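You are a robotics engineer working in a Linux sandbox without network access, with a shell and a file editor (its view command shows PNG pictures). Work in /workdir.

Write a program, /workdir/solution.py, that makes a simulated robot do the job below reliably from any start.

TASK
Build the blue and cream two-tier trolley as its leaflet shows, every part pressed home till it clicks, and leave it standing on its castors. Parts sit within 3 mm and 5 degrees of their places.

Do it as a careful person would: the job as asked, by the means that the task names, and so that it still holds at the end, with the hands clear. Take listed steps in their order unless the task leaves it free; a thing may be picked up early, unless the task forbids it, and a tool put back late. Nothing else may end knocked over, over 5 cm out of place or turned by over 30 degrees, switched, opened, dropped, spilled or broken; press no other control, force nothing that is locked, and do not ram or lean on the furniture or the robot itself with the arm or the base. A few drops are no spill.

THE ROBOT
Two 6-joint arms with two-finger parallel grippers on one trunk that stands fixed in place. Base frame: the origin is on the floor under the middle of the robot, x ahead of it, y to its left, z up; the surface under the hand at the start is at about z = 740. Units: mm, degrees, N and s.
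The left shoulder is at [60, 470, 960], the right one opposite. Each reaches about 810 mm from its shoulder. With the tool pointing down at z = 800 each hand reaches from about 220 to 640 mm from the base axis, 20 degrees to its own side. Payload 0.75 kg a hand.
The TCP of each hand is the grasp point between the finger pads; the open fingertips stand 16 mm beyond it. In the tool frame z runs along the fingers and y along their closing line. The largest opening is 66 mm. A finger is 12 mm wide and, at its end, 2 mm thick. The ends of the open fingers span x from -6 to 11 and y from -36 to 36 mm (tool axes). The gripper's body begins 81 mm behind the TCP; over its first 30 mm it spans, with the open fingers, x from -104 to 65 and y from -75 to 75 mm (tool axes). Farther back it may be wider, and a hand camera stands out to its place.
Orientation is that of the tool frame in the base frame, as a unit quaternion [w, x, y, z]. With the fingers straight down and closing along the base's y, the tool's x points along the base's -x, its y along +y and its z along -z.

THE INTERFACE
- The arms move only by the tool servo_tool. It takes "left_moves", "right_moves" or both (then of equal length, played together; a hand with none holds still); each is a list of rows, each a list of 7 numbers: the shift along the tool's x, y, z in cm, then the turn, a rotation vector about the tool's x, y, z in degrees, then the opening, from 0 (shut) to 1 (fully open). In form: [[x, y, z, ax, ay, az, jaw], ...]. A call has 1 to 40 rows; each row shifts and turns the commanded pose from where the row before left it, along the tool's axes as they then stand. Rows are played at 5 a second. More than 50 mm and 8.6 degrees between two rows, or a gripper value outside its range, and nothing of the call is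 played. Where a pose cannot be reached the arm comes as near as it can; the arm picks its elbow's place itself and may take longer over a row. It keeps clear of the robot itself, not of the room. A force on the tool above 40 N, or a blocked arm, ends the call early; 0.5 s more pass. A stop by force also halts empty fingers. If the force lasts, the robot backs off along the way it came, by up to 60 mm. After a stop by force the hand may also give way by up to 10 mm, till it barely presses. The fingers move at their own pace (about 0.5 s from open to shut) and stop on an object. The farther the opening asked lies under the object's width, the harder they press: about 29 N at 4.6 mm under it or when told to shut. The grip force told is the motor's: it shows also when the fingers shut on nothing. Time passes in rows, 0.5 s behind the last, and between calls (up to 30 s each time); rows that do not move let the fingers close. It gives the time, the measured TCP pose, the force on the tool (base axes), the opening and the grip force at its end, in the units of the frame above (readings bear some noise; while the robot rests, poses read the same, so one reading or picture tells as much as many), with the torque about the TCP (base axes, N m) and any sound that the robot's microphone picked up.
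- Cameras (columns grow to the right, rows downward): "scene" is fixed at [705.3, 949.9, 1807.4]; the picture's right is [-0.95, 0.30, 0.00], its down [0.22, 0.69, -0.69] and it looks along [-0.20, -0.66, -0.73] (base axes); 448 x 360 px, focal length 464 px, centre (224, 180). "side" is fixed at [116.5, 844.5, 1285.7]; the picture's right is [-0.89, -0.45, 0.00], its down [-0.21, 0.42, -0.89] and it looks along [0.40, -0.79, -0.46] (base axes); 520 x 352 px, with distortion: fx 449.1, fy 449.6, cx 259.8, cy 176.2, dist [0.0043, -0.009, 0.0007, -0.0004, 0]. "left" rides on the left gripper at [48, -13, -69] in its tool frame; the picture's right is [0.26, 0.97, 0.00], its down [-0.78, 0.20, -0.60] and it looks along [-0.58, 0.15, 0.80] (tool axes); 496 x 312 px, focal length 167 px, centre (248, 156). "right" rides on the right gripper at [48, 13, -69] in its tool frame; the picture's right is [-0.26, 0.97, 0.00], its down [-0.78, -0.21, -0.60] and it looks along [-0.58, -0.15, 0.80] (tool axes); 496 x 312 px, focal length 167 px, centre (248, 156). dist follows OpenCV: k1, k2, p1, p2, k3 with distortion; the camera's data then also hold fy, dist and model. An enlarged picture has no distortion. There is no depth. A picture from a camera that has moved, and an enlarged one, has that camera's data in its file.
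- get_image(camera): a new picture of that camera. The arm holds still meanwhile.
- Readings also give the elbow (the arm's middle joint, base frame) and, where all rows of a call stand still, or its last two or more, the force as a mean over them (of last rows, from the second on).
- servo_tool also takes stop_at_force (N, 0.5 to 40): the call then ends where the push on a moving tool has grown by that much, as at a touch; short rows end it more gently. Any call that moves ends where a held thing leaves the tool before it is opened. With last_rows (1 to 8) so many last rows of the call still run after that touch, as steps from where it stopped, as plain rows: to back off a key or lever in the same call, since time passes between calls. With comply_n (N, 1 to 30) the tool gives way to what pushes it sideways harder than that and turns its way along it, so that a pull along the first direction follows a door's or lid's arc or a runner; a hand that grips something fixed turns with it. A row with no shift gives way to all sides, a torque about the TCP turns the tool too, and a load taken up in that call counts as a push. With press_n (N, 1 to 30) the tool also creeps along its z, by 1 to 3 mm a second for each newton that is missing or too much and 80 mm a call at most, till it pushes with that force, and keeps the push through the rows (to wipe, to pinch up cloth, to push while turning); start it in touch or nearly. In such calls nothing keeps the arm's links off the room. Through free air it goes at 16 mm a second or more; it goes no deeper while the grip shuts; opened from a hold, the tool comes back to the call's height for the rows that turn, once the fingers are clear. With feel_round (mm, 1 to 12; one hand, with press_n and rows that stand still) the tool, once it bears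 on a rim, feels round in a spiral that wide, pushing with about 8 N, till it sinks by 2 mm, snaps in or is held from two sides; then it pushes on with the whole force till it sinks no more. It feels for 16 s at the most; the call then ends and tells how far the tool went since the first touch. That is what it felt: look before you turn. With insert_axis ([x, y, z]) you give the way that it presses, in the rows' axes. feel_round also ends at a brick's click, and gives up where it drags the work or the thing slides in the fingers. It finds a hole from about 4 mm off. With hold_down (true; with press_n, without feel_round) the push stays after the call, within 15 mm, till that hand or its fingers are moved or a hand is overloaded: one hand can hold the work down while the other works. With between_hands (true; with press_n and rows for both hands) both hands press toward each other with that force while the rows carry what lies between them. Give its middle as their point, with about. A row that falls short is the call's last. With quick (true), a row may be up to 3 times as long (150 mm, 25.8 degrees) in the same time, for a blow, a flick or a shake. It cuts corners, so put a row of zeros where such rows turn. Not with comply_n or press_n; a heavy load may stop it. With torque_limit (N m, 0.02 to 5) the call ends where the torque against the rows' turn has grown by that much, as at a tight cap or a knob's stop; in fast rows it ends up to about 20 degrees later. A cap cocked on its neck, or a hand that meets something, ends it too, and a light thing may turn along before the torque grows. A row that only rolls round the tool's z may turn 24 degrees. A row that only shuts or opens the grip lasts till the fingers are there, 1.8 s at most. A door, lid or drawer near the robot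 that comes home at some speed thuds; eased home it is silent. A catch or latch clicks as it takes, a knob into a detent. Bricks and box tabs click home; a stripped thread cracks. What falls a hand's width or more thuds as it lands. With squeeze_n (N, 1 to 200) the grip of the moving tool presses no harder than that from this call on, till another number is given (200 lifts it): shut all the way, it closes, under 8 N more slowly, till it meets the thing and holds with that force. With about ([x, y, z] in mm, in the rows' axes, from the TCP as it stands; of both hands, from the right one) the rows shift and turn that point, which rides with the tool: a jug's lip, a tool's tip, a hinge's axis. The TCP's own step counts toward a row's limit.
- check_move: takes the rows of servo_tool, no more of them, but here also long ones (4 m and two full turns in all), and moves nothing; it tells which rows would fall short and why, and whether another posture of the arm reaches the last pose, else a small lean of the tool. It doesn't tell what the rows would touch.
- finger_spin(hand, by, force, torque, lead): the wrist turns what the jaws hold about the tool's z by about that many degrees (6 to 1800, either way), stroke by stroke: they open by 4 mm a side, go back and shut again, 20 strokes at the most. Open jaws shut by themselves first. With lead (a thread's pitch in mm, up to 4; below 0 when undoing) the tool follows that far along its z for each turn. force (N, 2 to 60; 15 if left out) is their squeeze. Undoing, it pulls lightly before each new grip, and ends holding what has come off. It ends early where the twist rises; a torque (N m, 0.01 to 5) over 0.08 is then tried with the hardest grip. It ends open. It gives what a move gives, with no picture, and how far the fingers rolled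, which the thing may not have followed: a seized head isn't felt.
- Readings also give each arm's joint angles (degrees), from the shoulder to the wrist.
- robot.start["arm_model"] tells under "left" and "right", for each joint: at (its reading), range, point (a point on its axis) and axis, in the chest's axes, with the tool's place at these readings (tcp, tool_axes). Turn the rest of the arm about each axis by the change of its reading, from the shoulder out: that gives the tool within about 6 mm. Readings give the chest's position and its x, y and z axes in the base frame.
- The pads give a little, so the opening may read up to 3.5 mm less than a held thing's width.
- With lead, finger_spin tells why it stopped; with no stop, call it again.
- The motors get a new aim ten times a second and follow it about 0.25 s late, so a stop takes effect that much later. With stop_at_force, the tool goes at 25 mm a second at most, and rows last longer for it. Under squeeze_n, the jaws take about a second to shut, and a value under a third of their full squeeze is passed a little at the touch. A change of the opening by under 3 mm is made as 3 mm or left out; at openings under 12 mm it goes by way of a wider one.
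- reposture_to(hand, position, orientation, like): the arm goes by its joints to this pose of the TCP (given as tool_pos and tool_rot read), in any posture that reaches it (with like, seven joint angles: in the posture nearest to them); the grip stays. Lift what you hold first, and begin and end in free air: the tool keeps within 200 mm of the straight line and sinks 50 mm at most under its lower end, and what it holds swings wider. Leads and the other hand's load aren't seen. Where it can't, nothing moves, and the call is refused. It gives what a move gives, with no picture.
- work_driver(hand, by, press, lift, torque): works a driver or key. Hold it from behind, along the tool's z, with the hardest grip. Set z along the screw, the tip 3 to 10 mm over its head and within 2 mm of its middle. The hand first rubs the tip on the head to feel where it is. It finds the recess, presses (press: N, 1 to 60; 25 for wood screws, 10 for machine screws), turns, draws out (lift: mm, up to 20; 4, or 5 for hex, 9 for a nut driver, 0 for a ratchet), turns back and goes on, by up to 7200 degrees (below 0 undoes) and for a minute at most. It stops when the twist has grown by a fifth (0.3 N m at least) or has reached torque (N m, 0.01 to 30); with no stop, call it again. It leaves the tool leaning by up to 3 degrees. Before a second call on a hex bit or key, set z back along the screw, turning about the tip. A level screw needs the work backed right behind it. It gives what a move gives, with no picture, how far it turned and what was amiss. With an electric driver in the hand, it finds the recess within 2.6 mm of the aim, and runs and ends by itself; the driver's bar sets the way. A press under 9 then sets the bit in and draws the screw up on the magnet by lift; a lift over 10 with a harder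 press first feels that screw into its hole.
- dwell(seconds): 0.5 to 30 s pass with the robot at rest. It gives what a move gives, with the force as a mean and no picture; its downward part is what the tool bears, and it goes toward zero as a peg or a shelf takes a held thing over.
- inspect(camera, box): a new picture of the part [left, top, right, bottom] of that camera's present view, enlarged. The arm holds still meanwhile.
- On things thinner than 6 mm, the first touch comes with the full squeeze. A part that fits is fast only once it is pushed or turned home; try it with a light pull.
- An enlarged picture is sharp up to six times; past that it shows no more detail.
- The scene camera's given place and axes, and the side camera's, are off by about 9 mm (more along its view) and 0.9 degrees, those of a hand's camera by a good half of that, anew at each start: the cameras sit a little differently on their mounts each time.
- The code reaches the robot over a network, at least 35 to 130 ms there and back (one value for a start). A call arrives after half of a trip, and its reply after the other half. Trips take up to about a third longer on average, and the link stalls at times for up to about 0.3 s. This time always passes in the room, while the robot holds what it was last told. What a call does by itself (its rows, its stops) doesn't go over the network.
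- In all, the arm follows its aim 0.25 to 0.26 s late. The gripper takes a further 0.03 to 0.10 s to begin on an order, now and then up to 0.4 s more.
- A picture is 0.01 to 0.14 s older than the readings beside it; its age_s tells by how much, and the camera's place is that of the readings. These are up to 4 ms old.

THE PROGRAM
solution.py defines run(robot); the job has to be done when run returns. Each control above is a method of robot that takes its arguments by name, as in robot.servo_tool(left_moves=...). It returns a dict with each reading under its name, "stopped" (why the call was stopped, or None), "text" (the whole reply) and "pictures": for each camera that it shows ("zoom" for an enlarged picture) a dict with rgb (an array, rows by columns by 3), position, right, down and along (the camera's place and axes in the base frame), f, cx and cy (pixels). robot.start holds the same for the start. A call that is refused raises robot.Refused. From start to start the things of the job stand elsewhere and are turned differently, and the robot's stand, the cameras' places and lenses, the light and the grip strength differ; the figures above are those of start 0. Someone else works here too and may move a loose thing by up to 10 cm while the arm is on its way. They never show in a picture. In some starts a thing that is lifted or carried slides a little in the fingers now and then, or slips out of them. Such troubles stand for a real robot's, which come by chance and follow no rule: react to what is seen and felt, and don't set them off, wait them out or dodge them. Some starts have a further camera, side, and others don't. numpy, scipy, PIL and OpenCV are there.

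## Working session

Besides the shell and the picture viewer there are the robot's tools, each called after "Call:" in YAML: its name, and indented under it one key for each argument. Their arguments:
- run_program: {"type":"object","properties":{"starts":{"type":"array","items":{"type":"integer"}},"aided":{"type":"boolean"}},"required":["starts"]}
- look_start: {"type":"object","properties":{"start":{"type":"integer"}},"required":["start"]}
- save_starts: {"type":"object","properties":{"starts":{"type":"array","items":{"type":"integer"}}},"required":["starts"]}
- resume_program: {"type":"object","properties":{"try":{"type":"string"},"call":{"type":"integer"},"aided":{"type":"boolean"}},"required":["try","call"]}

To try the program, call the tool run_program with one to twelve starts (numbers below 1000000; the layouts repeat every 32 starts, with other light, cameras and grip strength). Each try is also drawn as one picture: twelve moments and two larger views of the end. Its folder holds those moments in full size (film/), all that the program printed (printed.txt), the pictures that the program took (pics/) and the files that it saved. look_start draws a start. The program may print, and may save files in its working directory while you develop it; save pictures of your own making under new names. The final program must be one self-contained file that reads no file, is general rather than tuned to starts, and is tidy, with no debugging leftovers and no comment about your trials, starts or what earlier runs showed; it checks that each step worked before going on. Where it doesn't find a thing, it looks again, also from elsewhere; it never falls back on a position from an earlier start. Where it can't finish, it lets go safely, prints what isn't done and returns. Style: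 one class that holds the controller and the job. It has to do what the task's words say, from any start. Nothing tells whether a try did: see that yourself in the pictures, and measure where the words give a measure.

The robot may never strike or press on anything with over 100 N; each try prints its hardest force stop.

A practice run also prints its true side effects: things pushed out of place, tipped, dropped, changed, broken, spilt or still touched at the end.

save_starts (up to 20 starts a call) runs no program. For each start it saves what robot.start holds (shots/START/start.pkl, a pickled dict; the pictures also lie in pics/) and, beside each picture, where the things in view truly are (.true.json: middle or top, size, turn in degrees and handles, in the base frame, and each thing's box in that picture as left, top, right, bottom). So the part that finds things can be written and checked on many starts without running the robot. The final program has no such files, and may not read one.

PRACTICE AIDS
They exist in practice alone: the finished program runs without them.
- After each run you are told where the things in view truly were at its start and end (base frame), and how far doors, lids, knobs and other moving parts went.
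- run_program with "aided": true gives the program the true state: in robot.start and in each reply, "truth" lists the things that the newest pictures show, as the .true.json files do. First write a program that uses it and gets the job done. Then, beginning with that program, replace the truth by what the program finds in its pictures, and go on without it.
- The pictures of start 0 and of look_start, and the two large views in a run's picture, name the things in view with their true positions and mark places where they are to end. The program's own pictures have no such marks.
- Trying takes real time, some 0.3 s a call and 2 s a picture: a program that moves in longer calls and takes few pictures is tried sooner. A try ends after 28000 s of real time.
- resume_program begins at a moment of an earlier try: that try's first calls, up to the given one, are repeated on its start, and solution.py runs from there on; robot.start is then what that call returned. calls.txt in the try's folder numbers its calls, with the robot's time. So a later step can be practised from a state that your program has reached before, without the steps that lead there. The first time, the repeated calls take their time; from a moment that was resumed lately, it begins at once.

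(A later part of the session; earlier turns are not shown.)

Call:
run_program:
  starts: [236,237,238,239,240,241,242,245]

```text
start 236: the program ran to its end; ended at 2044 s after 1356 calls; force stops 0; side effects: none; picture: runs/082_start236/film.png
truly, at the start (base frame, mm): blue trolley tray middle [501.0, -40.0, 757.0], turned -90.0 degrees; blue castor middle [407.0, 214.0, 749.0], turned 164.0 degrees; blue castor middle [360.0, 92.0, 749.0], turned 138.0 degrees; blue castor middle [547.0, 431.0, 749.0], turned -125.0 degrees; blue castor middle [401.0, 136.0, 752.0], turned 94.0 degrees; cream tube middle [520.0, 338.0, 762.0], turned -90.0 degrees; cream tube middle [520.0, 293.0, 762.0], turned -90.0 degrees; cream tube middle [520.0, 248.0, 762.0], turned -90.0 degrees; cream tube middle [520.0, 203.0, 762.0], turned -90.0 degrees; cream trolley tray middle [457.0, -409.0, 757.0], turned -170.0 degrees; blue end cap middle [337.0, 125.0, 749.0], turned -29.0 degrees; blue end cap middle [381.0, -75.0, 749.0], turned 80.0 degrees; blue end cap middle [498.0, -265.0, 749.0], turned -106.0 degrees; blue end cap middle [426.0, -253.0, 749.0], turned -173.0 degrees; first blue castor wheel middle [418.0, 211.0, 776.0], turned to 0.3 degrees (shut 0.0, open 360.0); first blue castor swivel middle [415.0, 211.0, 770.0], turned to -0.0 degrees (shut 0.0, open 360.0)
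truly, at the end (base frame, mm): blue trolley tray middle [449.0, -33.0, 792.0], turned -90.0 degrees; blue castor middle [528.0, -174.0, 781.0], turned 169.0 degrees; blue castor middle [529.0, 106.0, 781.0], turned 150.0 degrees; blue castor middle [369.0, -173.0, 781.0], turned 176.0 degrees; blue castor middle [370.0, 107.0, 781.0], turned 113.0 degrees; cream tube middle [370.0, 107.0, 883.0], turned -178.0 degrees; cream tube middle [529.0, 106.0, 883.0], turned -148.0 degrees; cream tube middle [369.0, -173.0, 883.0], turned 167.0 degrees; cream tube middle [528.0, -174.0, 883.0], turned -147.0 degrees; cream trolley tray middle [449.0, -33.0, 974.0], turned -90.0 degrees; blue end cap middle [529.0, 106.0, 993.0], turned 126.0 degrees; blue end cap middle [370.0, 107.0, 993.0], turned 164.0 degrees; blue end cap middle [369.0, -173.0, 993.0], turned -56.0 degrees; blue end cap middle [528.0, -174.0, 993.0], turned -27.0 degrees; castor block middle [345.0, 270.0, 751.0], turned -90.0 degrees; third blue castor swivel middle [375.0, -172.0, 760.0], turned to -6.3 degrees (shut 0.0, open 360.0)
truly, parts that move: first blue castor wheel turns from 0 (shut) to 360 (open) degrees: 0.3 at the start, -24.6 to 51.2 on the way, 17.1 at the end; first blue castor swivel turns from 0 (shut) to 360 (open) degrees: -0 at the start, -30.5 to -0 on the way, -25.1 at the end; second blue castor wheel turns from 0 (shut) to 360 (open) degrees: -25.4 at the start, -146.7 to -25.4 on the way, -145.6 at the end; second blue castor swivel turns from 0 (shut) to 360 (open) degrees: -1.2 at the start, -36 to -1.2 on the way, -14.5 at the end; third blue castor swivel turns from 0 (shut) to 360 (open) degrees: 0 at the start, -24 to 0 on the way, -6.3 at the end; third blue castor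 wheel turns from 0 (shut) to 360 (open) degrees: -2.9 at the start, -230.2 to -2.7 on the way, -219.6 at the end; fourth blue castor swivel turns from 0 (shut) to 360 (open) degrees: 0.6 at the start, -73.4 to 0.8 on the way, -39.2 at the end; fourth blue castor wheel turns from 0 (shut) to 360 (open) degrees: 0.2 at the start, -203 to 1.6 on the way, -203 at the end
The trolley is built.

start 237: the program ran to its end; ended at 2100 s after 1374 calls; force stops 0; side effects: none; picture: runs/082_start237/film.png
truly, at the start (base frame, mm): blue trolley tray middle [450.0, 10.0, 757.0], turned -90.0 degrees; blue castor middle [496.0, 458.0, 749.0], turned 63.0 degrees; blue castor middle [334.0, -38.0, 752.0], turned 37.0 degrees; blue castor middle [335.0, 145.0, 749.0], turned -123.0 degrees; blue castor middle [374.0, 290.0, 749.0], turned -78.0 degrees; cream tube middle [516.0, 397.0, 762.0], turned -82.0 degrees; cream tube middle [522.0, 352.0, 762.0], turned -82.0 degrees; cream tube middle [528.0, 308.0, 762.0], turned -82.0 degrees; cream tube middle [535.0, 263.0, 762.0], turned -82.0 degrees; cream trolley tray middle [420.0, -331.0, 757.0], turned 7.0 degrees; blue end cap middle [343.0, -119.0, 749.0], turned 108.0 degrees; blue end cap middle [329.0, -165.0, 749.0], turned 62.0 degrees; blue end cap middle [560.0, -166.0, 749.0], turned 4.0 degrees; blue end cap middle [486.0, 197.0, 749.0], turned 51.0 degrees; third blue castor wheel middle [351.0, 169.0, 756.0], turned to -1.9 degrees (shut 0.0, open 360.0); third blue castor swivel middle [347.0, 164.0, 755.0], turned to 0.3 degrees (shut 0.0, open 360.0)
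truly, at the end (base frame, mm): blue trolley tray middle [390.0, -2.0, 792.0], turned -87.0 degrees; blue castor middle [317.0, -145.0, 781.0], turned 154.0 degrees; blue castor middle [463.0, 142.0, 781.0], turned -114.0 degrees; blue castor middle [304.0, 134.0, 781.0], turned -159.0 degrees; cream tube middle [304.0, 134.0, 883.0], turned 166.0 degrees; cream tube middle [463.0, 142.0, 883.0], turned -172.0 degrees; cream tube middle [317.0, -145.0, 883.0], turned -118.0 degrees; cream tube middle [475.0, -138.0, 883.0], turned -174.0 degrees; cream trolley tray middle [390.0, -2.0, 974.0], turned 93.0 degrees; blue end cap middle [304.0, 135.0, 993.0], turned 143.0 degrees; blue end cap middle [475.0, -138.0, 993.0], turned -67.0 degrees; blue end cap middle [316.0, -145.0, 993.0], turned -16.0 degrees; blue end cap middle [463.0, 142.0, 993.0], turned 52.0 degrees; castor block middle [295.0, 320.0, 751.0], turned -90.0 degrees; tube rest middle [525.0, 330.0, 751.0], turned -83.0 degrees; first blue castor swivel middle [312.0, -141.0, 760.0], turned to 200.6 degrees (shut 0.0, open 360.0)
truly, parts that move: third blue castor wheel turns from 0 (shut) to 360 (open) degrees: -1.9 at the start, -53.4 to 660.4 on the way, 660.4 at the end; third blue castor swivel turns from 0 (shut) to 360 (open) degrees: 0.3 at the start, -172.3 to 0.4 on the way, -165.5 at the end; second blue castor wheel turns from 0 (shut) to 360 (open) degrees: -3.4 at the start, -92.7 to 2.8 on the way, -92.4 at the end; second blue castor swivel turns from 0 (shut) to 360 (open) degrees: -0.9 at the start, -1.1 to 80.8 on the way, 80.8 at the end; fourth blue castor swivel turns from 0 (shut) to 360 (open) degrees: 0.3 at the start, -23.5 to 0.3 on the way, -11.2 at the end; fourth blue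 castor wheel turns from 0 (shut) to 360 (open) degrees: -2.8 at the start, -97.2 to -2.6 on the way, -86 at the end; first blue castor wheel turns from 0 (shut) to 360 (open) degrees: -3.5 at the start, -3.5 to 590.9 on the way, 590.9 at the end; first blue castor swivel turns from 0 (shut) to 360 (open) degrees: 0 at the start, -0.9 to 200.6 on the way, 200.6 at the end
The trolley is built.

start 238: the program ran to its end; ended at 1941 s after 1325 calls; force stops 0; side effects: none; picture: runs/082_start238/film.png
truly, at the start (base frame, mm): blue trolley tray middle [500.0, -40.0, 757.0], turned -90.0 degrees; blue castor middle [412.0, 168.0, 749.0], turned 172.0 degrees; blue castor middle [422.0, 372.0, 749.0], turned 156.0 degrees; blue castor middle [390.0, 280.0, 749.0], turned -86.0 degrees; blue castor middle [290.0, 287.0, 749.0], turned 112.0 degrees; cream tube middle [587.0, 332.0, 762.0], turned -122.0 degrees; cream tube middle [564.0, 294.0, 762.0], turned -122.0 degrees; cream tube middle [540.0, 256.0, 762.0], turned -122.0 degrees; cream tube middle [516.0, 218.0, 762.0], turned -122.0 degrees; cream trolley tray middle [475.0, -372.0, 757.0], turned -84.0 degrees; blue end cap middle [371.0, 25.0, 749.0], turned 90.0 degrees; blue end cap middle [384.0, -60.0, 749.0], turned 179.0 degrees; blue end cap middle [307.0, -248.0, 749.0], turned 90.0 degrees; blue end cap middle [301.0, -350.0, 749.0], turned 41.0 degrees; cap strip middle [320.0, -80.0, 747.0], turned -90.0 degrees; fourth blue castor wheel middle [301.0, 261.0, 756.0], turned to 4.7 degrees (shut 0.0, open 360.0)
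truly, at the end (base frame, mm): blue trolley tray middle [450.0, -25.0, 792.0], turned -84.0 degrees; blue castor middle [514.0, 122.0, 781.0], turned -174.0 degrees; blue castor middle [356.0, 106.0, 781.0], turned -158.0 degrees; cream tube middle [356.0, 106.0, 883.0], turned 146.0 degrees; cream tube middle [515.0, 122.0, 883.0], turned 18.0 degrees; cream tube middle [385.0, -173.0, 883.0], turned 156.0 degrees; cream tube middle [543.0, -157.0, 883.0], turned 113.0 degrees; cream trolley tray middle [450.0, -26.0, 974.0], turned 96.0 degrees; blue end cap middle [356.0, 105.0, 993.0], turned 35.0 degrees; blue end cap middle [514.0, 122.0, 993.0], turned 52.0 degrees; blue end cap middle [386.0, -173.0, 993.0], turned -45.0 degrees; blue end cap middle [544.0, -156.0, 993.0], turned -64.0 degrees; castor block middle [345.0, 270.0, 751.0], turned -90.0 degrees; fourth blue castor swivel middle [391.0, -171.0, 760.0], turned to -29.8 degrees (shut 0.0, open 360.0); fourth blue castor wheel middle [393.0, -170.0, 753.0], turned to -186.2 degrees (shut 0.0, open 360.0)
truly, parts that move: fourth blue castor wheel turns from 0 (shut) to 360 (open) degrees: 4.7 at the start, -208.2 to 5 on the way, -186.2 at the end; first blue castor swivel turns from 0 (shut) to 360 (open) degrees: 0 at the start, -20.6 to 24.6 on the way, 24.5 at the end; third blue castor wheel turns from 0 (shut) to 360 (open) degrees: -1.9 at the start, -298.8 to 10.1 on the way, -290 at the end; first blue castor wheel turns from 0 (shut) to 360 (open) degrees: -3.5 at the start, -116.6 to -3.5 on the way, -116.5 at the end; fourth blue castor swivel turns from 0 (shut) to 360 (open) degrees: -0.2 at the start, -41.8 to -0.2 on the way, -29.8 at the end; third blue castor swivel turns from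 0 (shut) to 360 (open) degrees: 0.3 at the start, 0.3 to 36.6 on the way, 36.6 at the end; second blue castor wheel turns from 0 (shut) to 360 (open) degrees: -1.9 at the start, -74.3 to -1.9 on the way, -53.6 at the end; second blue castor swivel turns from 0 (shut) to 360 (open) degrees: 0.3 at the start, -9.2 to 15.4 on the way, 15.4 at the end
The trolley is built.

start 239: the program ran to its end; ended at 1847 s after 1244 calls; force stops 0; side effects: none; picture: runs/082_start239/film.png
truly, at the start (base frame, mm): blue trolley tray middle [500.0, 10.0, 757.0], turned -90.0 degrees; blue castor middle [334.0, 109.0, 749.0], turned -169.0 degrees; blue castor middle [409.0, 203.0, 752.0], turned 125.0 degrees; blue castor middle [325.0, 465.0, 749.0], turned 161.0 degrees; blue castor middle [439.0, 283.0, 749.0], turned -132.0 degrees; cream tube middle [534.0, 399.0, 762.0], turned -67.0 degrees; cream tube middle [551.0, 357.0, 762.0], turned -67.0 degrees; cream tube middle [568.0, 316.0, 762.0], turned -67.0 degrees; cream tube middle [586.0, 274.0, 762.0], turned -67.0 degrees; cream trolley tray middle [465.0, -398.0, 757.0], turned 80.0 degrees; blue end cap middle [285.0, 306.0, 749.0], turned 145.0 degrees; blue end cap middle [510.0, -198.0, 749.0], turned -94.0 degrees; blue end cap middle [332.0, 165.0, 749.0], turned 56.0 degrees; blue end cap middle [265.0, -99.0, 749.0], turned 49.0 degrees; cap strip middle [320.0, -30.0, 747.0], turned -90.0 degrees; first blue castor swivel middle [356.0, 113.0, 755.0], turned to 0.0 degrees (shut 0.0, open 360.0)
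truly, at the end (base frame, mm): blue trolley tray middle [436.0, 7.0, 792.0], turned -93.0 degrees; blue castor middle [521.0, 143.0, 781.0], turned 177.0 degrees; blue castor middle [350.0, -130.0, 781.0], turned 118.0 degrees; blue castor middle [509.0, -137.0, 781.0], turned 171.0 degrees; blue castor middle [363.0, 150.0, 781.0], turned -32.0 degrees; cream tube middle [363.0, 150.0, 883.0], turned -163.0 degrees; cream tube middle [521.0, 143.0, 883.0], turned -8.0 degrees; cream tube middle [350.0, -130.0, 883.0], turned 162.0 degrees; cream tube middle [509.0, -137.0, 883.0], turned -148.0 degrees; cream trolley tray middle [436.0, 6.0, 974.0], turned -93.0 degrees; blue end cap middle [522.0, 143.0, 993.0], turned 81.0 degrees; blue end cap middle [509.0, -137.0, 993.0], turned -110.0 degrees; blue end cap middle [363.0, 150.0, 993.0], turned 31.0 degrees; blue end cap middle [350.0, -130.0, 993.0], turned 79.0 degrees; castor block middle [345.0, 320.0, 751.0], turned -90.0 degrees; fourth blue castor swivel middle [356.0, 150.0, 760.0], turned to -34.1 degrees (shut 0.0, open 360.0)
truly, parts that move: first blue castor swivel turns from 0 (shut) to 360 (open) degrees: 0 at the start, -10.3 to 9.6 on the way, 9.6 at the end; first blue castor wheel turns from 0 (shut) to 360 (open) degrees: -3.5 at the start, -109.5 to -3.5 on the way, -107.4 at the end; second blue castor wheel turns from 0 (shut) to 360 (open) degrees: 10.5 at the start, -139.7 to 17.8 on the way, -139.7 at the end; fourth blue castor swivel turns from 0 (shut) to 360 (open) degrees: 0.3 at the start, -34.1 to 0.8 on the way, -34.1 at the end; fourth blue castor wheel turns from 0 (shut) to 360 (open) degrees: -2.8 at the start, -82.6 to 589.4 on the way, 589.4 at the end; third blue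 castor wheel turns from 0 (shut) to 360 (open) degrees: -8.9 at the start, -113.1 to -8.6 on the way, -111.1 at the end; third blue castor swivel turns from 0 (shut) to 360 (open) degrees: 1.2 at the start, -23.1 to 2.7 on the way, -12.7 at the end; second blue castor swivel turns from 0 (shut) to 360 (open) degrees: -1.2 at the start, -83.5 to -0.9 on the way, -75.8 at the end
The trolley is built.

start 240: the program ran to its end; ended at 2404 s after 1604 calls; force stops 0; side effects: none; picture: runs/082_start240/film.png
truly, at the start (base frame, mm): blue trolley tray middle [500.0, 60.0, 757.0], turned -90.0 degrees; blue castor middle [320.0, 159.0, 749.0], turned -39.0 degrees; blue castor middle [508.0, 252.0, 752.0], turned 138.0 degrees; blue castor middle [622.0, 275.0, 749.0], turned -70.0 degrees; blue castor middle [424.0, 243.0, 749.0], turned 46.0 degrees; cream tube middle [513.0, 482.0, 762.0], turned -80.0 degrees; cream tube middle [520.0, 438.0, 762.0], turned -80.0 degrees; cream tube middle [528.0, 393.0, 762.0], turned -80.0 degrees; cream tube middle [536.0, 349.0, 762.0], turned -80.0 degrees; cream trolley tray middle [419.0, -331.0, 757.0], turned 2.0 degrees; blue end cap middle [380.0, 138.0, 749.0], turned 90.0 degrees; blue end cap middle [277.0, 287.0, 749.0], turned 177.0 degrees; blue end cap middle [552.0, -119.0, 749.0], turned 77.0 degrees; blue end cap middle [338.0, 199.0, 749.0], turned 84.0 degrees; fourth blue castor wheel middle [405.0, 222.0, 756.0], turned to -2.8 degrees (shut 0.0, open 360.0); fourth blue castor swivel middle [409.0, 227.0, 755.0], turned to 0.3 degrees (shut 0.0, open 360.0)
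truly, at the end (base frame, mm): blue trolley tray middle [443.0, -10.0, 792.0], turned -91.0 degrees; blue castor middle [367.0, 132.0, 781.0], turned -16.0 degrees; blue castor middle [519.0, -152.0, 781.0], turned 175.0 degrees; cream tube middle [367.0, 132.0, 883.0], turned -179.0 degrees; cream tube middle [526.0, 128.0, 883.0], turned 165.0 degrees; cream tube middle [360.0, -148.0, 883.0], turned 29.0 degrees; cream tube middle [519.0, -152.0, 883.0], turned -22.0 degrees; cream trolley tray middle [443.0, -10.0, 974.0], turned -91.0 degrees; blue end cap middle [519.0, -152.0, 993.0], turned -78.0 degrees; blue end cap middle [526.0, 128.0, 993.0], turned 115.0 degrees; blue end cap middle [360.0, -148.0, 993.0], turned 123.0 degrees; blue end cap middle [367.0, 132.0, 993.0], turned -154.0 degrees; castor block middle [345.0, 370.0, 751.0], turned -90.0 degrees; tube rest middle [525.0, 417.0, 751.0], turned -80.0 degrees; third blue castor swivel middle [366.0, -146.0, 760.0], turned to -43.1 degrees (shut 0.0, open 360.0); third blue castor wheel middle [368.0, -146.0, 753.0], turned to -308.8 degrees (shut 0.0, open 360.0)
truly, parts that move: fourth blue castor wheel turns from 0 (shut) to 360 (open) degrees: -2.8 at the start, -126.4 to -2.2 on the way, -121.9 at the end; fourth blue castor swivel turns from 0 (shut) to 360 (open) degrees: 0.3 at the start, -58.8 to 8.9 on the way, -54.9 at the end; first blue castor swivel turns from 0 (shut) to 360 (open) degrees: 0 at the start, -29.9 to 16 on the way, -17.4 at the end; first blue castor wheel turns from 0 (shut) to 360 (open) degrees: -3.5 at the start, -132.5 to -2.5 on the way, -110.3 at the end; second blue castor wheel turns from 0 (shut) to 360 (open) degrees: 11.2 at the start, -191.6 to 45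 on the way, -191.6 at the end; third blue castor wheel turns from 0 (shut) to 360 (open) degrees: -1.9 at the start, -308.8 to 4.5 on the way, -308.8 at the end; second blue castor swivel turns from 0 (shut) to 360 (open) degrees: -1.1 at the start, -210.9 to -1.1 on the way, -182.9 at the end; third blue castor swivel turns from 0 (shut) to 360 (open) degrees: 0.3 at the start, -54.3 to 0.3 on the way, -43.1 at the end
Trouble: a cap's socket can't be reached.
The trolley is built.

start 241: the program ran to its end; ended at 2315 s after 1458 calls; force stops 0; side effects: none; picture: runs/082_start241/film.png
truly, at the start (base frame, mm): blue trolley tray middle [550.0, 60.0, 757.0], turned -90.0 degrees; blue castor middle [351.0, 521.0, 749.0], turned -162.0 degrees; blue castor middle [398.0, 218.0, 752.0], turned -122.0 degrees; blue castor middle [418.0, 517.0, 749.0], turned -121.0 degrees; cream tube middle [544.0, 435.0, 762.0], turned -84.0 degrees; cream tube middle [550.0, 391.0, 762.0], turned -83.0 degrees; cream tube middle [556.0, 346.0, 762.0], turned -83.0 degrees; cream tube middle [561.0, 302.0, 762.0], turned -83.0 degrees; cream trolley tray middle [642.0, -313.0, 757.0], turned 66.0 degrees; blue end cap middle [318.0, 271.0, 749.0], turned -116.0 degrees; blue end cap middle [428.0, 126.0, 749.0], turned -44.0 degrees; blue end cap middle [374.0, -148.0, 749.0], turned 157.0 degrees; blue end cap middle [394.0, 132.0, 749.0], turned -82.0 degrees; third blue castor swivel middle [383.0, 235.0, 752.0], turned to 3.8 degrees (shut 0.0, open 360.0); third blue castor wheel middle [379.0, 240.0, 752.0], turned to 26.4 degrees (shut 0.0, open 360.0); cap strip middle [370.0, 20.0, 747.0], turned -90.0 degrees
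truly, at the end (base frame, mm): blue trolley tray middle [502.0, 20.0, 792.0], turned -91.0 degrees; blue castor middle [425.0, 161.0, 781.0], turned -92.0 degrees; blue castor middle [584.0, 158.0, 781.0], turned -108.0 degrees; cream tube middle [425.0, 161.0, 883.0], turned 179.0 degrees; cream tube middle [584.0, 158.0, 883.0], turned -155.0 degrees; cream tube middle [419.0, -118.0, 883.0], turned 98.0 degrees; cream tube middle [578.0, -122.0, 883.0], turned -180.0 degrees; cream trolley tray middle [502.0, 20.0, 974.0], turned 89.0 degrees; blue end cap middle [585.0, 158.0, 993.0], turned 91.0 degrees; blue end cap middle [419.0, -118.0, 993.0], turned -45.0 degrees; blue end cap middle [578.0, -122.0, 993.0], turned -115.0 degrees; blue end cap middle [426.0, 162.0, 993.0], turned 28.0 degrees; castor block middle [395.0, 370.0, 751.0], turned -90.0 degrees; tube rest middle [552.0, 369.0, 751.0], turned -83.0 degrees; first blue castor swivel middle [432.0, 160.0, 760.0], turned to 105.0 degrees (shut 0.0, open 360.0)
truly, parts that move: third blue castor swivel turns from 0 (shut) to 360 (open) degrees: 3.8 at the start, 3.8 to 92.1 on the way, 88.7 at the end; third blue castor wheel turns from 0 (shut) to 360 (open) degrees: 26.4 at the start, -85.9 to 26.4 on the way, -84.2 at the end; first blue castor wheel turns from 0 (shut) to 360 (open) degrees: -3.5 at the start, -154 to 11 on the way, -154 at the end; first blue castor swivel turns from 0 (shut) to 360 (open) degrees: 0 at the start, -1.5 to 107.4 on the way, 105 at the end; fourth blue castor swivel turns from 0 (shut) to 360 (open) degrees: 0.3 at the start, -25.7 to 8 on the way, -20 at the end; second blue castor wheel turns from 0 (shut) to 360 (open) degrees: 2.1 at the start, -77.3 to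 460.8 on the way, 460.2 at the end; second blue castor swivel turns from 0 (shut) to 360 (open) degrees: 0 at the start, -34.2 to 0.2 on the way, -25.3 at the end; fourth blue castor wheel turns from 0 (shut) to 360 (open) degrees: -2.8 at the start, -105.6 to -2.8 on the way, -105.3 at the end
The trolley is built.

start 242: the program ran to its end; ended at 2251 s after 1525 calls; force stops 0; side effects: none; picture: runs/082_start242/film.png
truly, at the start (base frame, mm): blue trolley tray middle [500.0, 60.0, 757.0], turned -90.0 degrees; blue castor middle [627.0, 411.0, 749.0], turned -84.0 degrees; blue castor middle [337.0, 532.0, 749.0], turned -133.0 degrees; blue castor middle [457.0, 246.0, 749.0], turned -18.0 degrees; blue castor middle [467.0, 507.0, 749.0], turned 45.0 degrees; cream tube middle [496.0, 439.0, 762.0], turned -89.0 degrees; cream tube middle [497.0, 394.0, 762.0], turned -89.0 degrees; cream tube middle [498.0, 349.0, 762.0], turned -89.0 degrees; cream tube middle [499.0, 304.0, 762.0], turned -89.0 degrees; cream trolley tray middle [412.0, -321.0, 757.0], turned 78.0 degrees; blue end cap middle [374.0, 177.0, 749.0], turned -126.0 degrees; blue end cap middle [382.0, 106.0, 749.0], turned -176.0 degrees; blue end cap middle [309.0, 167.0, 749.0], turned -100.0 degrees; blue end cap middle [377.0, -45.0, 749.0], turned 179.0 degrees; cap strip middle [320.0, 20.0, 747.0], turned -90.0 degrees; third blue castor wheel middle [430.0, 254.0, 756.0], turned to -1.9 degrees (shut 0.0, open 360.0)
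truly, at the end (base frame, mm): blue trolley tray middle [455.0, 45.0, 792.0], turned -88.0 degrees; blue castor middle [371.0, 182.0, 781.0], turned 2.0 degrees; blue castor middle [380.0, -98.0, 781.0], turned 5.0 degrees; blue castor middle [530.0, 187.0, 781.0], turned -166.0 degrees; blue castor middle [539.0, -93.0, 781.0], turned -163.0 degrees; cream tube middle [371.0, 182.0, 883.0], turned -177.0 degrees; cream tube middle [530.0, 187.0, 883.0], turned -164.0 degrees; cream tube middle [380.0, -98.0, 883.0], turned 15.0 degrees; cream tube middle [539.0, -93.0, 883.0], turned -7.0 degrees; cream trolley tray middle [455.0, 45.0, 974.0], turned -88.0 degrees; blue end cap middle [530.0, 187.0, 993.0], turned 60.0 degrees; blue end cap middle [380.0, -98.0, 993.0], turned -73.0 degrees; blue end cap middle [371.0, 182.0, 993.0], turned 10.0 degrees; blue end cap middle [539.0, -93.0, 993.0], turned -74.0 degrees; castor block middle [345.0, 370.0, 751.0], turned -90.0 degrees; tube rest middle [498.0, 370.0, 751.0], turned -88.0 degrees
truly, parts that move: third blue castor wheel turns from 0 (shut) to 360 (open) degrees: -1.9 at the start, -102.7 to 23.9 on the way, -57.6 at the end; third blue castor swivel turns from 0 (shut) to 360 (open) degrees: 0.3 at the start, -2.5 to 27.3 on the way, 27.3 at the end; fourth blue castor wheel turns from 0 (shut) to 360 (open) degrees: -2.8 at the start, -79.2 to -2.5 on the way, -59.8 at the end; fourth blue castor swivel turns from 0 (shut) to 360 (open) degrees: 0.3 at the start, -20.1 to 22.2 on the way, 14.7 at the end; second blue castor wheel turns from 0 (shut) to 360 (open) degrees: -1.9 at the start, -1.9 to 204.3 on the way, 183.6 at the end; second blue castor swivel turns from 0 (shut) to 360 (open) degrees: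 0.3 at the start, -9.6 to 36.5 on the way, 36.5 at the end; first blue castor wheel turns from 0 (shut) to 360 (open) degrees: -3.5 at the start, -85.5 to 213.1 on the way, 212.9 at the end; first blue castor swivel turns from 0 (shut) to 360 (open) degrees: 0 at the start, 0 to 40.8 on the way, 27 at the end
Trouble: a part isn't where it was in the fingers.
Trouble: a part isn't where it was in the fingers.
The trolley is built.

start 245: the program ran to its end; ended at 2066 s after 1392 calls; force stops 0; side effects: none; picture: runs/082_start245/film.png
truly, at the start (base frame, mm): blue trolley tray middle [550.0, -90.0, 757.0], turned -90.0 degrees; blue castor middle [446.0, 118.0, 749.0], turned -76.0 degrees; blue castor middle [458.0, 367.0, 749.0], turned -118.0 degrees; blue castor middle [427.0, -141.0, 749.0], turned 37.0 degrees; blue castor middle [381.0, 84.0, 749.0], turned 4.0 degrees; cream tube middle [548.0, 282.0, 762.0], turned -77.0 degrees; cream tube middle [558.0, 238.0, 762.0], turned -77.0 degrees; cream tube middle [569.0, 195.0, 762.0], turned -77.0 degrees; cream tube middle [579.0, 151.0, 762.0], turned -77.0 degrees; cream trolley tray middle [537.0, -522.0, 757.0], turned -146.0 degrees; blue end cap middle [321.0, 111.0, 749.0], turned -172.0 degrees; blue end cap middle [431.0, 14.0, 749.0], turned 111.0 degrees; blue end cap middle [410.0, -263.0, 749.0], turned 142.0 degrees; blue end cap middle [341.0, 44.0, 749.0], turned 25.0 degrees; fourth blue castor wheel middle [353.0, 82.0, 756.0], turned to -2.8 degrees (shut 0.0, open 360.0); fourth blue castor swivel middle [359.0, 82.0, 755.0], turned to 0.3 degrees (shut 0.0, open 360.0)
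truly, at the end (base frame, mm): blue trolley tray middle [498.0, -76.0, 792.0], turned -91.0 degrees; blue castor middle [576.0, -217.0, 781.0], turned 177.0 degrees; blue castor middle [579.0, 63.0, 781.0], turned 180.0 degrees; blue castor middle [417.0, -215.0, 781.0], turned 11.0 degrees; cream tube middle [420.0, 65.0, 883.0], turned 25.0 degrees; cream tube middle [579.0, 63.0, 883.0], turned 24.0 degrees; cream tube middle [417.0, -215.0, 883.0], turned 136.0 degrees; cream tube middle [576.0, -217.0, 883.0], turned 172.0 degrees; cream trolley tray middle [498.0, -76.0, 974.0], turned -91.0 degrees; blue end cap middle [579.0, 63.0, 993.0], turned 106.0 degrees; blue end cap middle [417.0, -215.0, 993.0], turned -71.0 degrees; blue end cap middle [576.0, -217.0, 993.0], turned -88.0 degrees; blue end cap middle [420.0, 65.0, 993.0], turned 86.0 degrees; fourth blue castor swivel middle [413.0, -210.0, 759.0], turned to 59.8 degrees (shut 0.0, open 360.0); castor block middle [395.0, 220.0, 751.0], turned -90.0 degrees; fourth blue castor wheel middle [412.0, -209.0, 753.0], turned to 343.6 degrees (shut 0.0, open 360.0)
truly, parts that move: fourth blue castor wheel turns from 0 (shut) to 360 (open) degrees: -2.8 at the start, -82 to 343.6 on the way, 343.6 at the end; fourth blue castor swivel turns from 0 (shut) to 360 (open) degrees: 0.3 at the start, -8.3 to 59.8 on the way, 59.8 at the end; third blue castor wheel turns from 0 (shut) to 360 (open) degrees: -5.3 at the start, -113.5 to -3.9 on the way, -110.4 at the end; third blue castor swivel turns from 0 (shut) to 360 (open) degrees: -0 at the start, -11.6 to 13.9 on the way, 13.2 at the end; first blue castor swivel turns from 0 (shut) to 360 (open) degrees: 0 at the start, 0 to 62.8 on the way, 48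 at the end; first blue castor wheel turns from 0 (shut) to 360 (open) degrees: -3.5 at the start, -81.6 to 401.1 on the way, 400.9 at the end; second blue castor wheel turns from 0 (shut) to 360 (open) degrees: -1.9 at the start, -84.3 to -1.5 on the way, -84.3 at the end; second blue castor swivel turns from 0 (shut) to 360 (open) degrees: 0.3 at the start, -16.6 to 5.1 on the way, -3.5 at the end
The trolley is built.
```

```bash
cd /workdir && cmp solution.py tmp/solution_081.py && echo same; ls runs/082_start242 | head -20; ls runs/082_start242/film | head -20; cat runs/082_start242/printed.txt; grep -v -E "^[0-9]+ [0-9.]+ s [a-z_]+$" runs/082_start242/calls.txt | head; cat tmp/pp3.py; python3 - <<'E'
import glob,cv2,numpy as np
ims=[]
for d in sorted(glob.glob('runs/08[12]_start*')):
    im=cv2.imread(d+'/film.png'); h,w=im.shape[:2]
    t=im[400:600,960+35:1280-35].copy(); t=cv2.resize(t,None,fx=1.5,fy=1.5,interpolation=cv2.INTER_CUBIC)
    cv2.putText(t,d[-3:],(5,20),0,.7,(0,255,255),2); ims.append(t)
cv2.imwrite('tmp/ends.png',np.vstack([np.hstack(ims[i:i+4]) for i in range(0,16,4)]))
E
```

```text
same
calls.txt
film
film.png
pics
printed.txt
solution.py
00_0s.png
01_49s.png
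02_99s.png
03_209s.png
04_334s.png
05_517s.png
06_717s.png
07_890s.png
08_1098s.png
09_1505s.png
10_1855s.png
11_2251s.png
Trouble: a part isn't where it was in the fingers.
Trouble: a part isn't where it was in the fingers.
The trolley is built.
import sys,glob,cv2,numpy as np,os
run=sys.argv[1]; a,b=float(sys.argv[2]),float(sys.argv[3]); step=int(sys.argv[4]) if len(sys.argv)>4 else 1; ims=[]
fs=sorted(glob.glob('/workdir/runs/%s/pics/*.png'%run),key=lambda f:int(os.path.basename(f).split('_')[0]))
calls=[l.split() for l in open('/workdir/runs/%s/calls.txt'%run)]
calls=[c for c in calls if len(c)>3 and c[3] in('get_image','inspect')]
print(len(fs),len(calls),[os.path.basename(f) for f in fs[:6]])
fs=fs[len(fs)-len(calls):]
for f,c in [(f,c) for f,c in zip(fs,calls) if a<=float(c[1])<=b][::step]:
    im=cv2.imread(f); im=cv2.resize(im,(372,234))
    im=(255*(im/255.)**.7).astype(np.uint8); cv2.putText(im,'%s t%s %s'%(c[0],c[1],f.split('/')[-1][:-4]),(4,16),0,.5,(0,255,255),2); ims.append(im)
c=4
while len(ims)%c: ims.append(0*ims[0])
cv2.imwrite('/workdir/tmp/o.png',np.vstack([np.hstack(ims[i:i+c]) for i in range(0,len(ims),c)]))
```

View /workdir/tmp/ends.png

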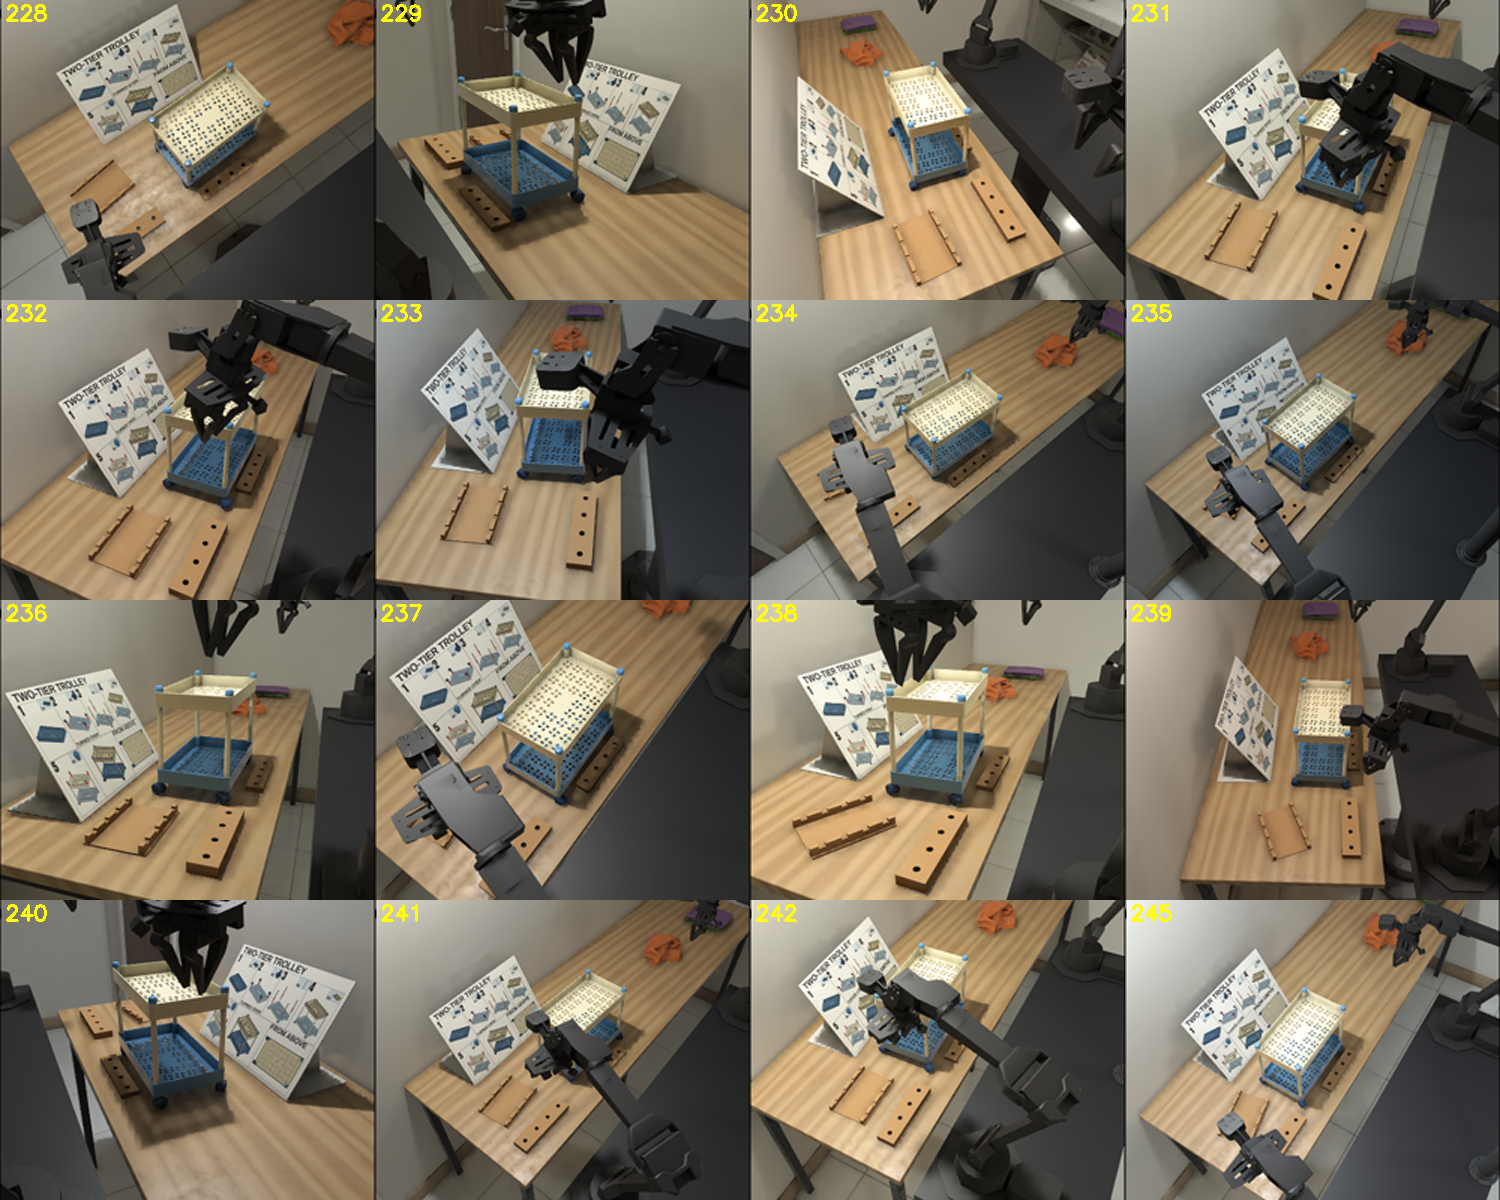

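View /workdir/runs/082_start242/film.png

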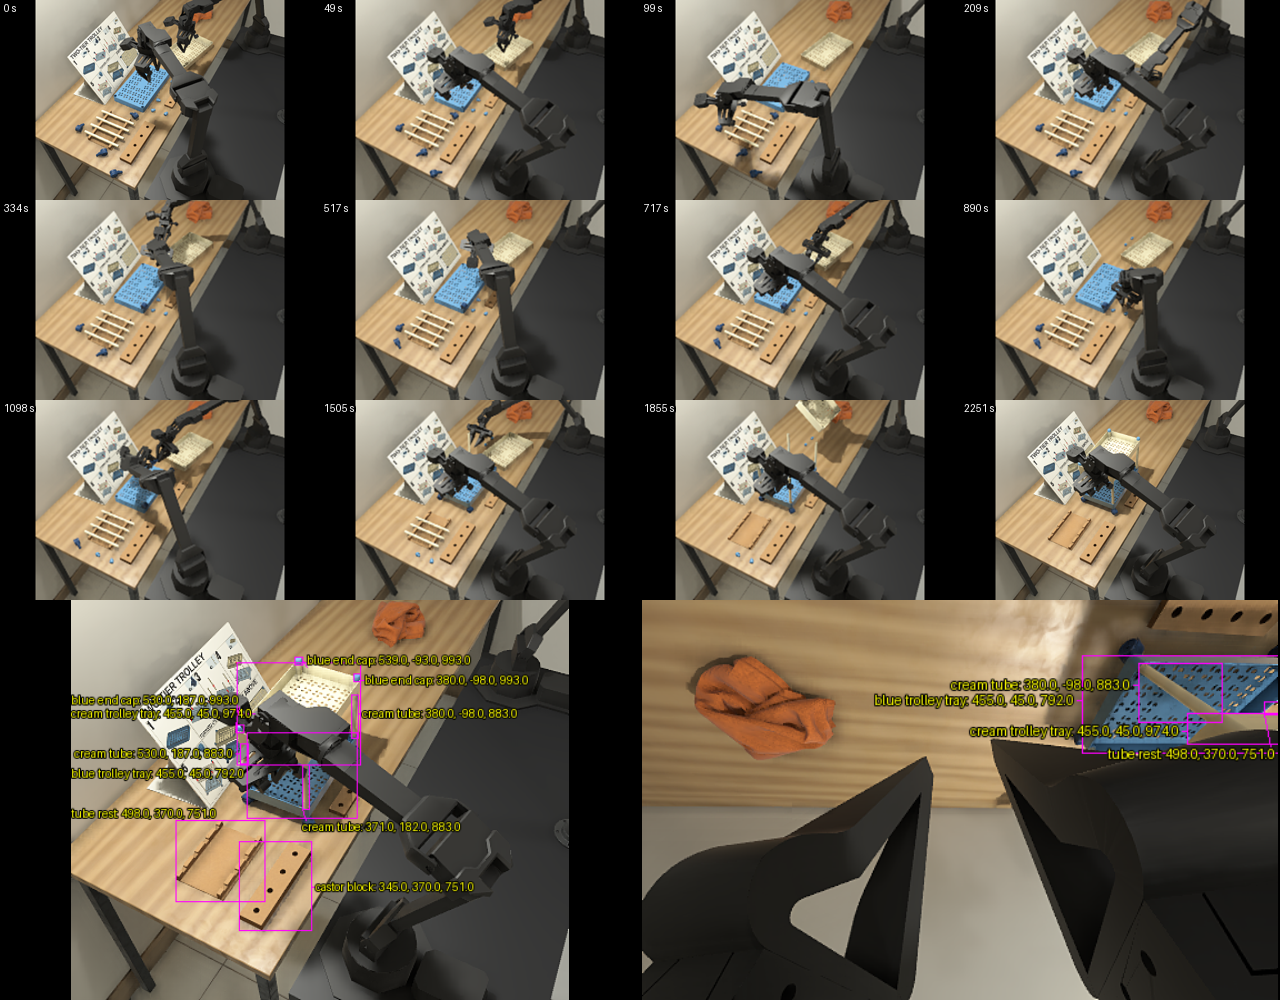

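```bash
cd /workdir && python3 tmp/pp3.py 082_start242 290 640 2 && cp tmp/o.png tmp/o242.png; for r in 081_start231 082_start240; do ls runs/$r/film | tr '\n' ' '; echo; awk '$4=="get_image"||$4=="inspect"{printf "%s%s ", int($2), ($4=="inspect"?"z":"")}' runs/$r/calls.txt; echo; done
```

```text
265 261 ['000_scene.png', '000_left.png', '000_right.png', '000_side.png', '003_left.png', '008_left.png']
00_0s.png 01_48s.png 02_126s.png 03_200s.png 04_391s.png 05_607s.png 06_830s.png 07_1028s.png 08_1406s.png 09_1733s.png 10_2241s.png 11_2429s.png 
3 8 11 14 17 21 25 27 30 33 37 40 45 48 51 55 59 62 64 67 71 74 80 83 86 90 95 98 101 106 111 117 129z 133z 136z 142z 179z 182z 186z 192z 241z 245z 249z 255z 306 311z 316z 337 342z 345z 372 378z 382z 427z 430z 433z 438z 483z 486z 490z 495z 532z 535z 539z 547z 607 612z 615z 639 644 650 653 656 659 666 670 673 676 684z 687z 691z 696z 744z 747z 751z 760z 797z 800z 804z 810z 838z 841z 845z 853z 896z 899z 902z 907z 910z 913z 921z 961z 964z 983z 985z 1014z 1016z 1055 1060 1066 1069 1072 1075 1082 1085 1089 1091 1099 1103 1106 1111 1115 1120 1126z 1129z 1134z 1140z 1143z 1146z 1151z 1201 1204z 1207z 1235z 1238z 1241z 1247z 1295 1299z 1303z 1333 1338 1345 1348 1351 1354 1360 1363 1367 1369 1378z 1382z 1386z 1392z 1395z 1399z 1401 1407z 1409z 1416z 1419z 1500 1502 1507 1510 1515 1519z 1565 1568 1571z 1574z 1583 1585 1588z 1591z 1623 1627z 1632z 1658 1663 1666 1670 1674z 1740 1743 1746z 1749z 1758 1761 1763z 1767z 1797 1802 1805 1809 1814z 1839 1841 1844z 1847z 1869 1876 1878 1883 1888z 1912 1917 1919z 1924z 1946 1951 1955 1973 1992 2010 2018 2029 2062 2067z 2070z 2073z 2078z 2107z 2112z 2115z 2120z 2153 2156z 2160z 2186 2190z 2193z 2196z 2201z 2229 2233z 2236z 2261 2265z 2268z 2272z 2278z 2305 2309z 2312z 2338 2343z 2348z 2352z 2358z 2394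 2398z 2401z 2423 
00_0s.png 01_69s.png 02_115s.png 03_241s.png 04_373s.png 05_635s.png 06_789s.png 07_1085s.png 08_1342s.png 09_1838s.png 10_2147s.png 11_2404s.png 
2 7 10 13 16 19 23 25 28 31 34 38 43 46 49 52 56 59 66 69 71 75 78 84 87 90 92 97 100 103 105 110 116 128z 132z 134z 140z 143z 146z 155z 191z 195z 197z 203z 244 248z 254z 279 283z 289z 317z 322z 325z 333z 389 394z 400z 429 434 440 443 447 449 455 458 461 463 472z 475z 479z 484z 519z 522z 524z 533z 569z 572z 576z 581z 625z 629z 631z 637z 678z 682z 687z 694z 729z 732z 735z 739z 742z 745z 751z 807 811z 814z 842z 846z 850z 856z 893z 896z 900z 906z 957 959z 963z 988 993 999 1002 1004 1007 1013 1016 1019 1022 1029 1035z 1037z 1043z 1046z 1124 1126 1130 1133 1136 1141z 1198 1200 1204z 1207z 1215 1218 1221z 1225z 1252 1254 1257z 1260z 1282 1284 1288z 1292z 1318 1320 1323z 1326z 1354 1360 1363 1366 1370z 1431 1434 1437z 1441z 1450 1453 1456z 1459z 1483 1490 1492 1495 1499z 1530 1532 1535z 1538z 1548 1551 1554z 1557z 1585 1592 1595 1598 1602z 1632 1634 1637z 1640z 1650 1653 1655z 1659z 1685 1690 1693 1711 1736 1754 1762 1798 1802z 1808z 1812z 1822z 1856 1860z 1864z 1874 1878z 1881z 1895 1930 1935 1938 1941 1944 1949 1953 1957 1960 1966 1971 1976 1981z 1984z 1987z 1992z 1997z 2000z 2004z 2008z 2011 2016z 2019z 2021z 2026z 2061 2064z 2068z 2084 2097 2101z 2105z 2124 2134 2137z 2141z 2166 2170z 2173z 2176z 2181z 2202 2207z 2210z 2238 2242z 2246z 2249z 2254z 2289 2293z 2297z 2317 2322z 2325z 2328z 2333z 2367 2371z 2374z 2400 
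```

View /workdir/tmp/o242.png

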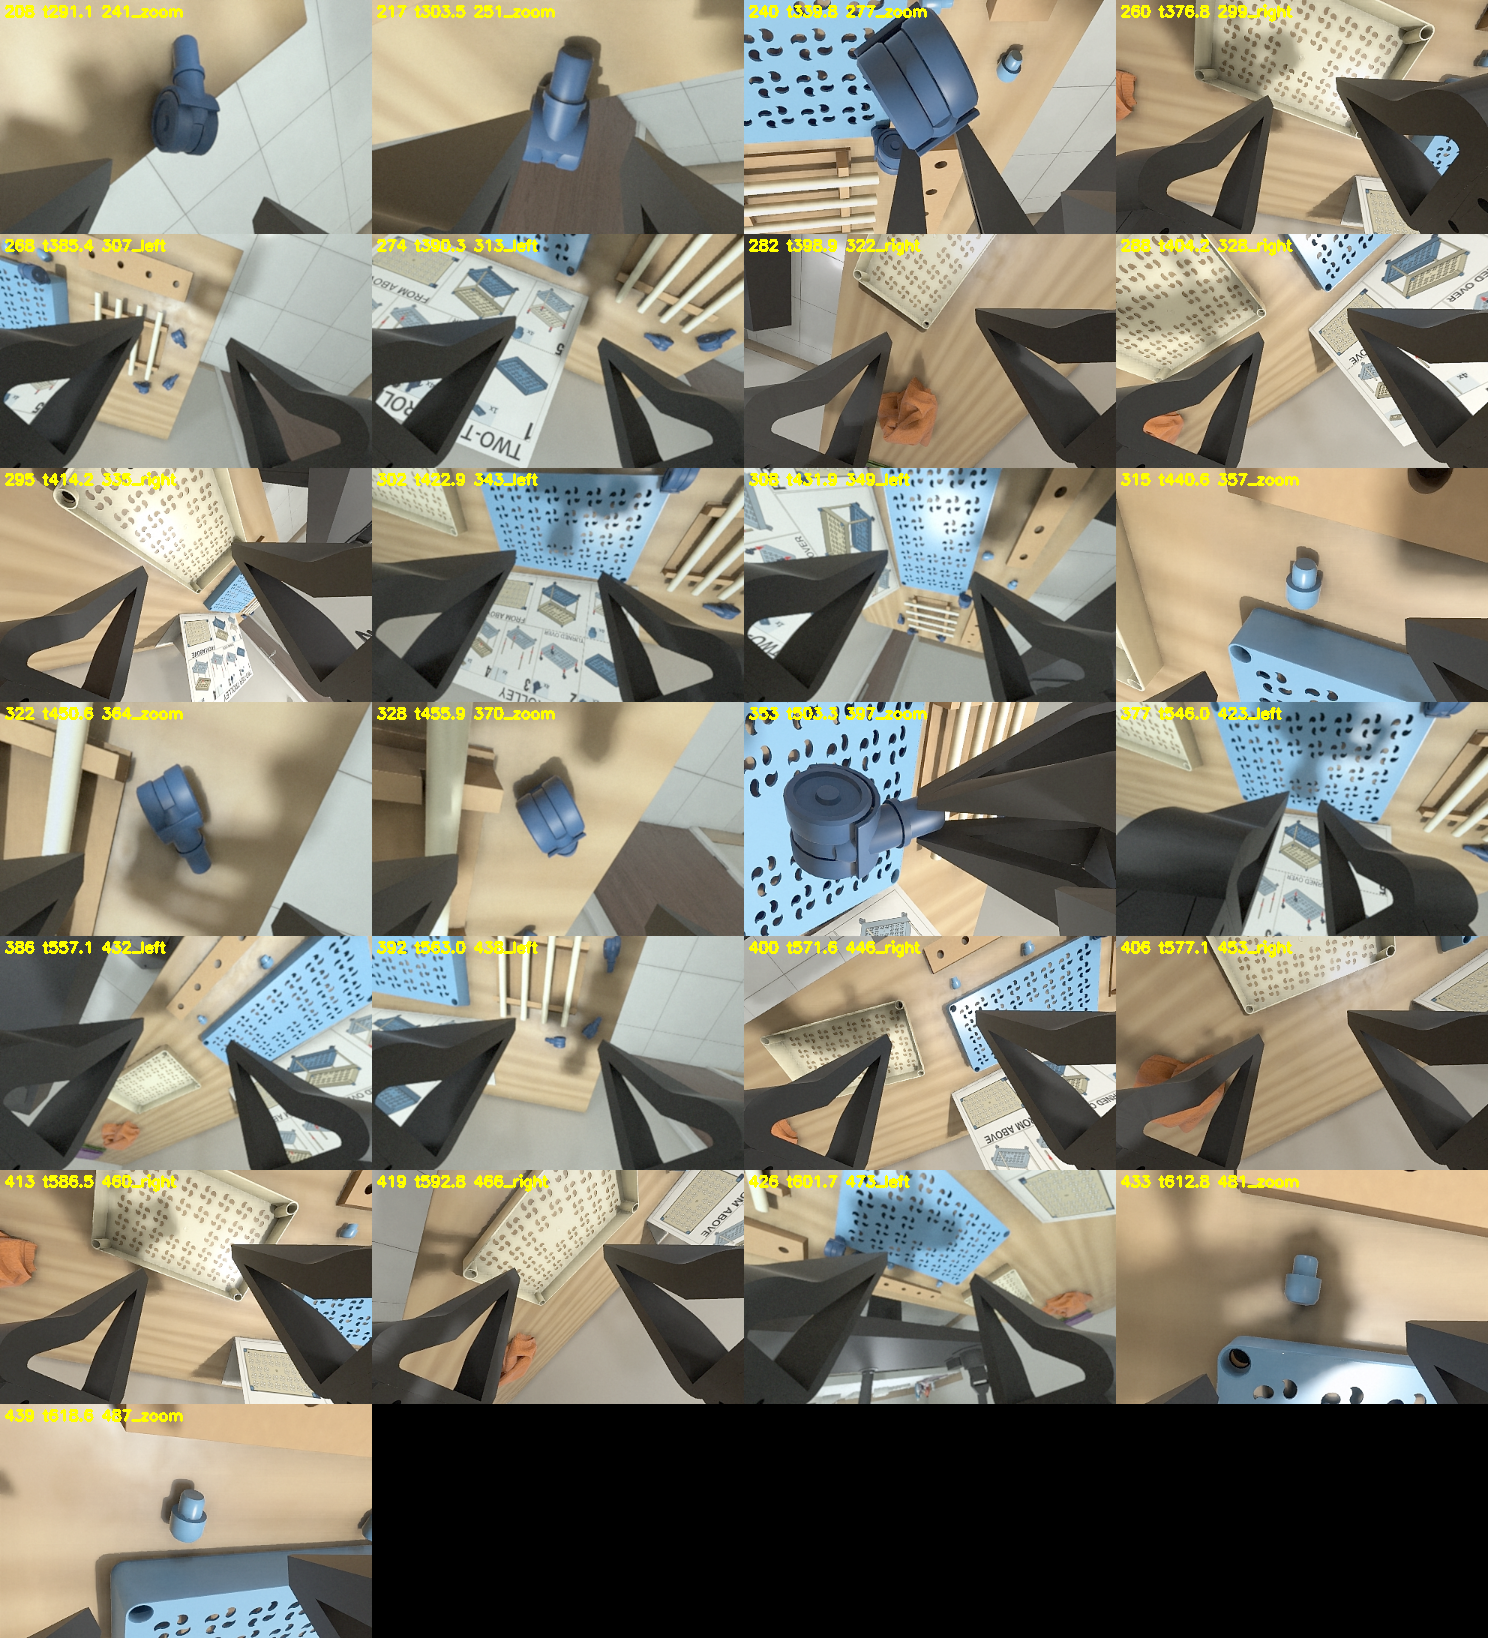

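```bash
cd /workdir && python3 tmp/pp3.py 081_start231 920 1056 >/dev/null && cp tmp/o.png tmp/a.png; python3 tmp/pp3.py 082_start240 1820 1931 >/dev/null && python3 -c "
import cv2,numpy as np
cv2.imwrite('tmp/o.png',np.vstack([cv2.imread('tmp/a.png'),cv2.imread('tmp/o.png')]))"
```

```text
(no output)
```

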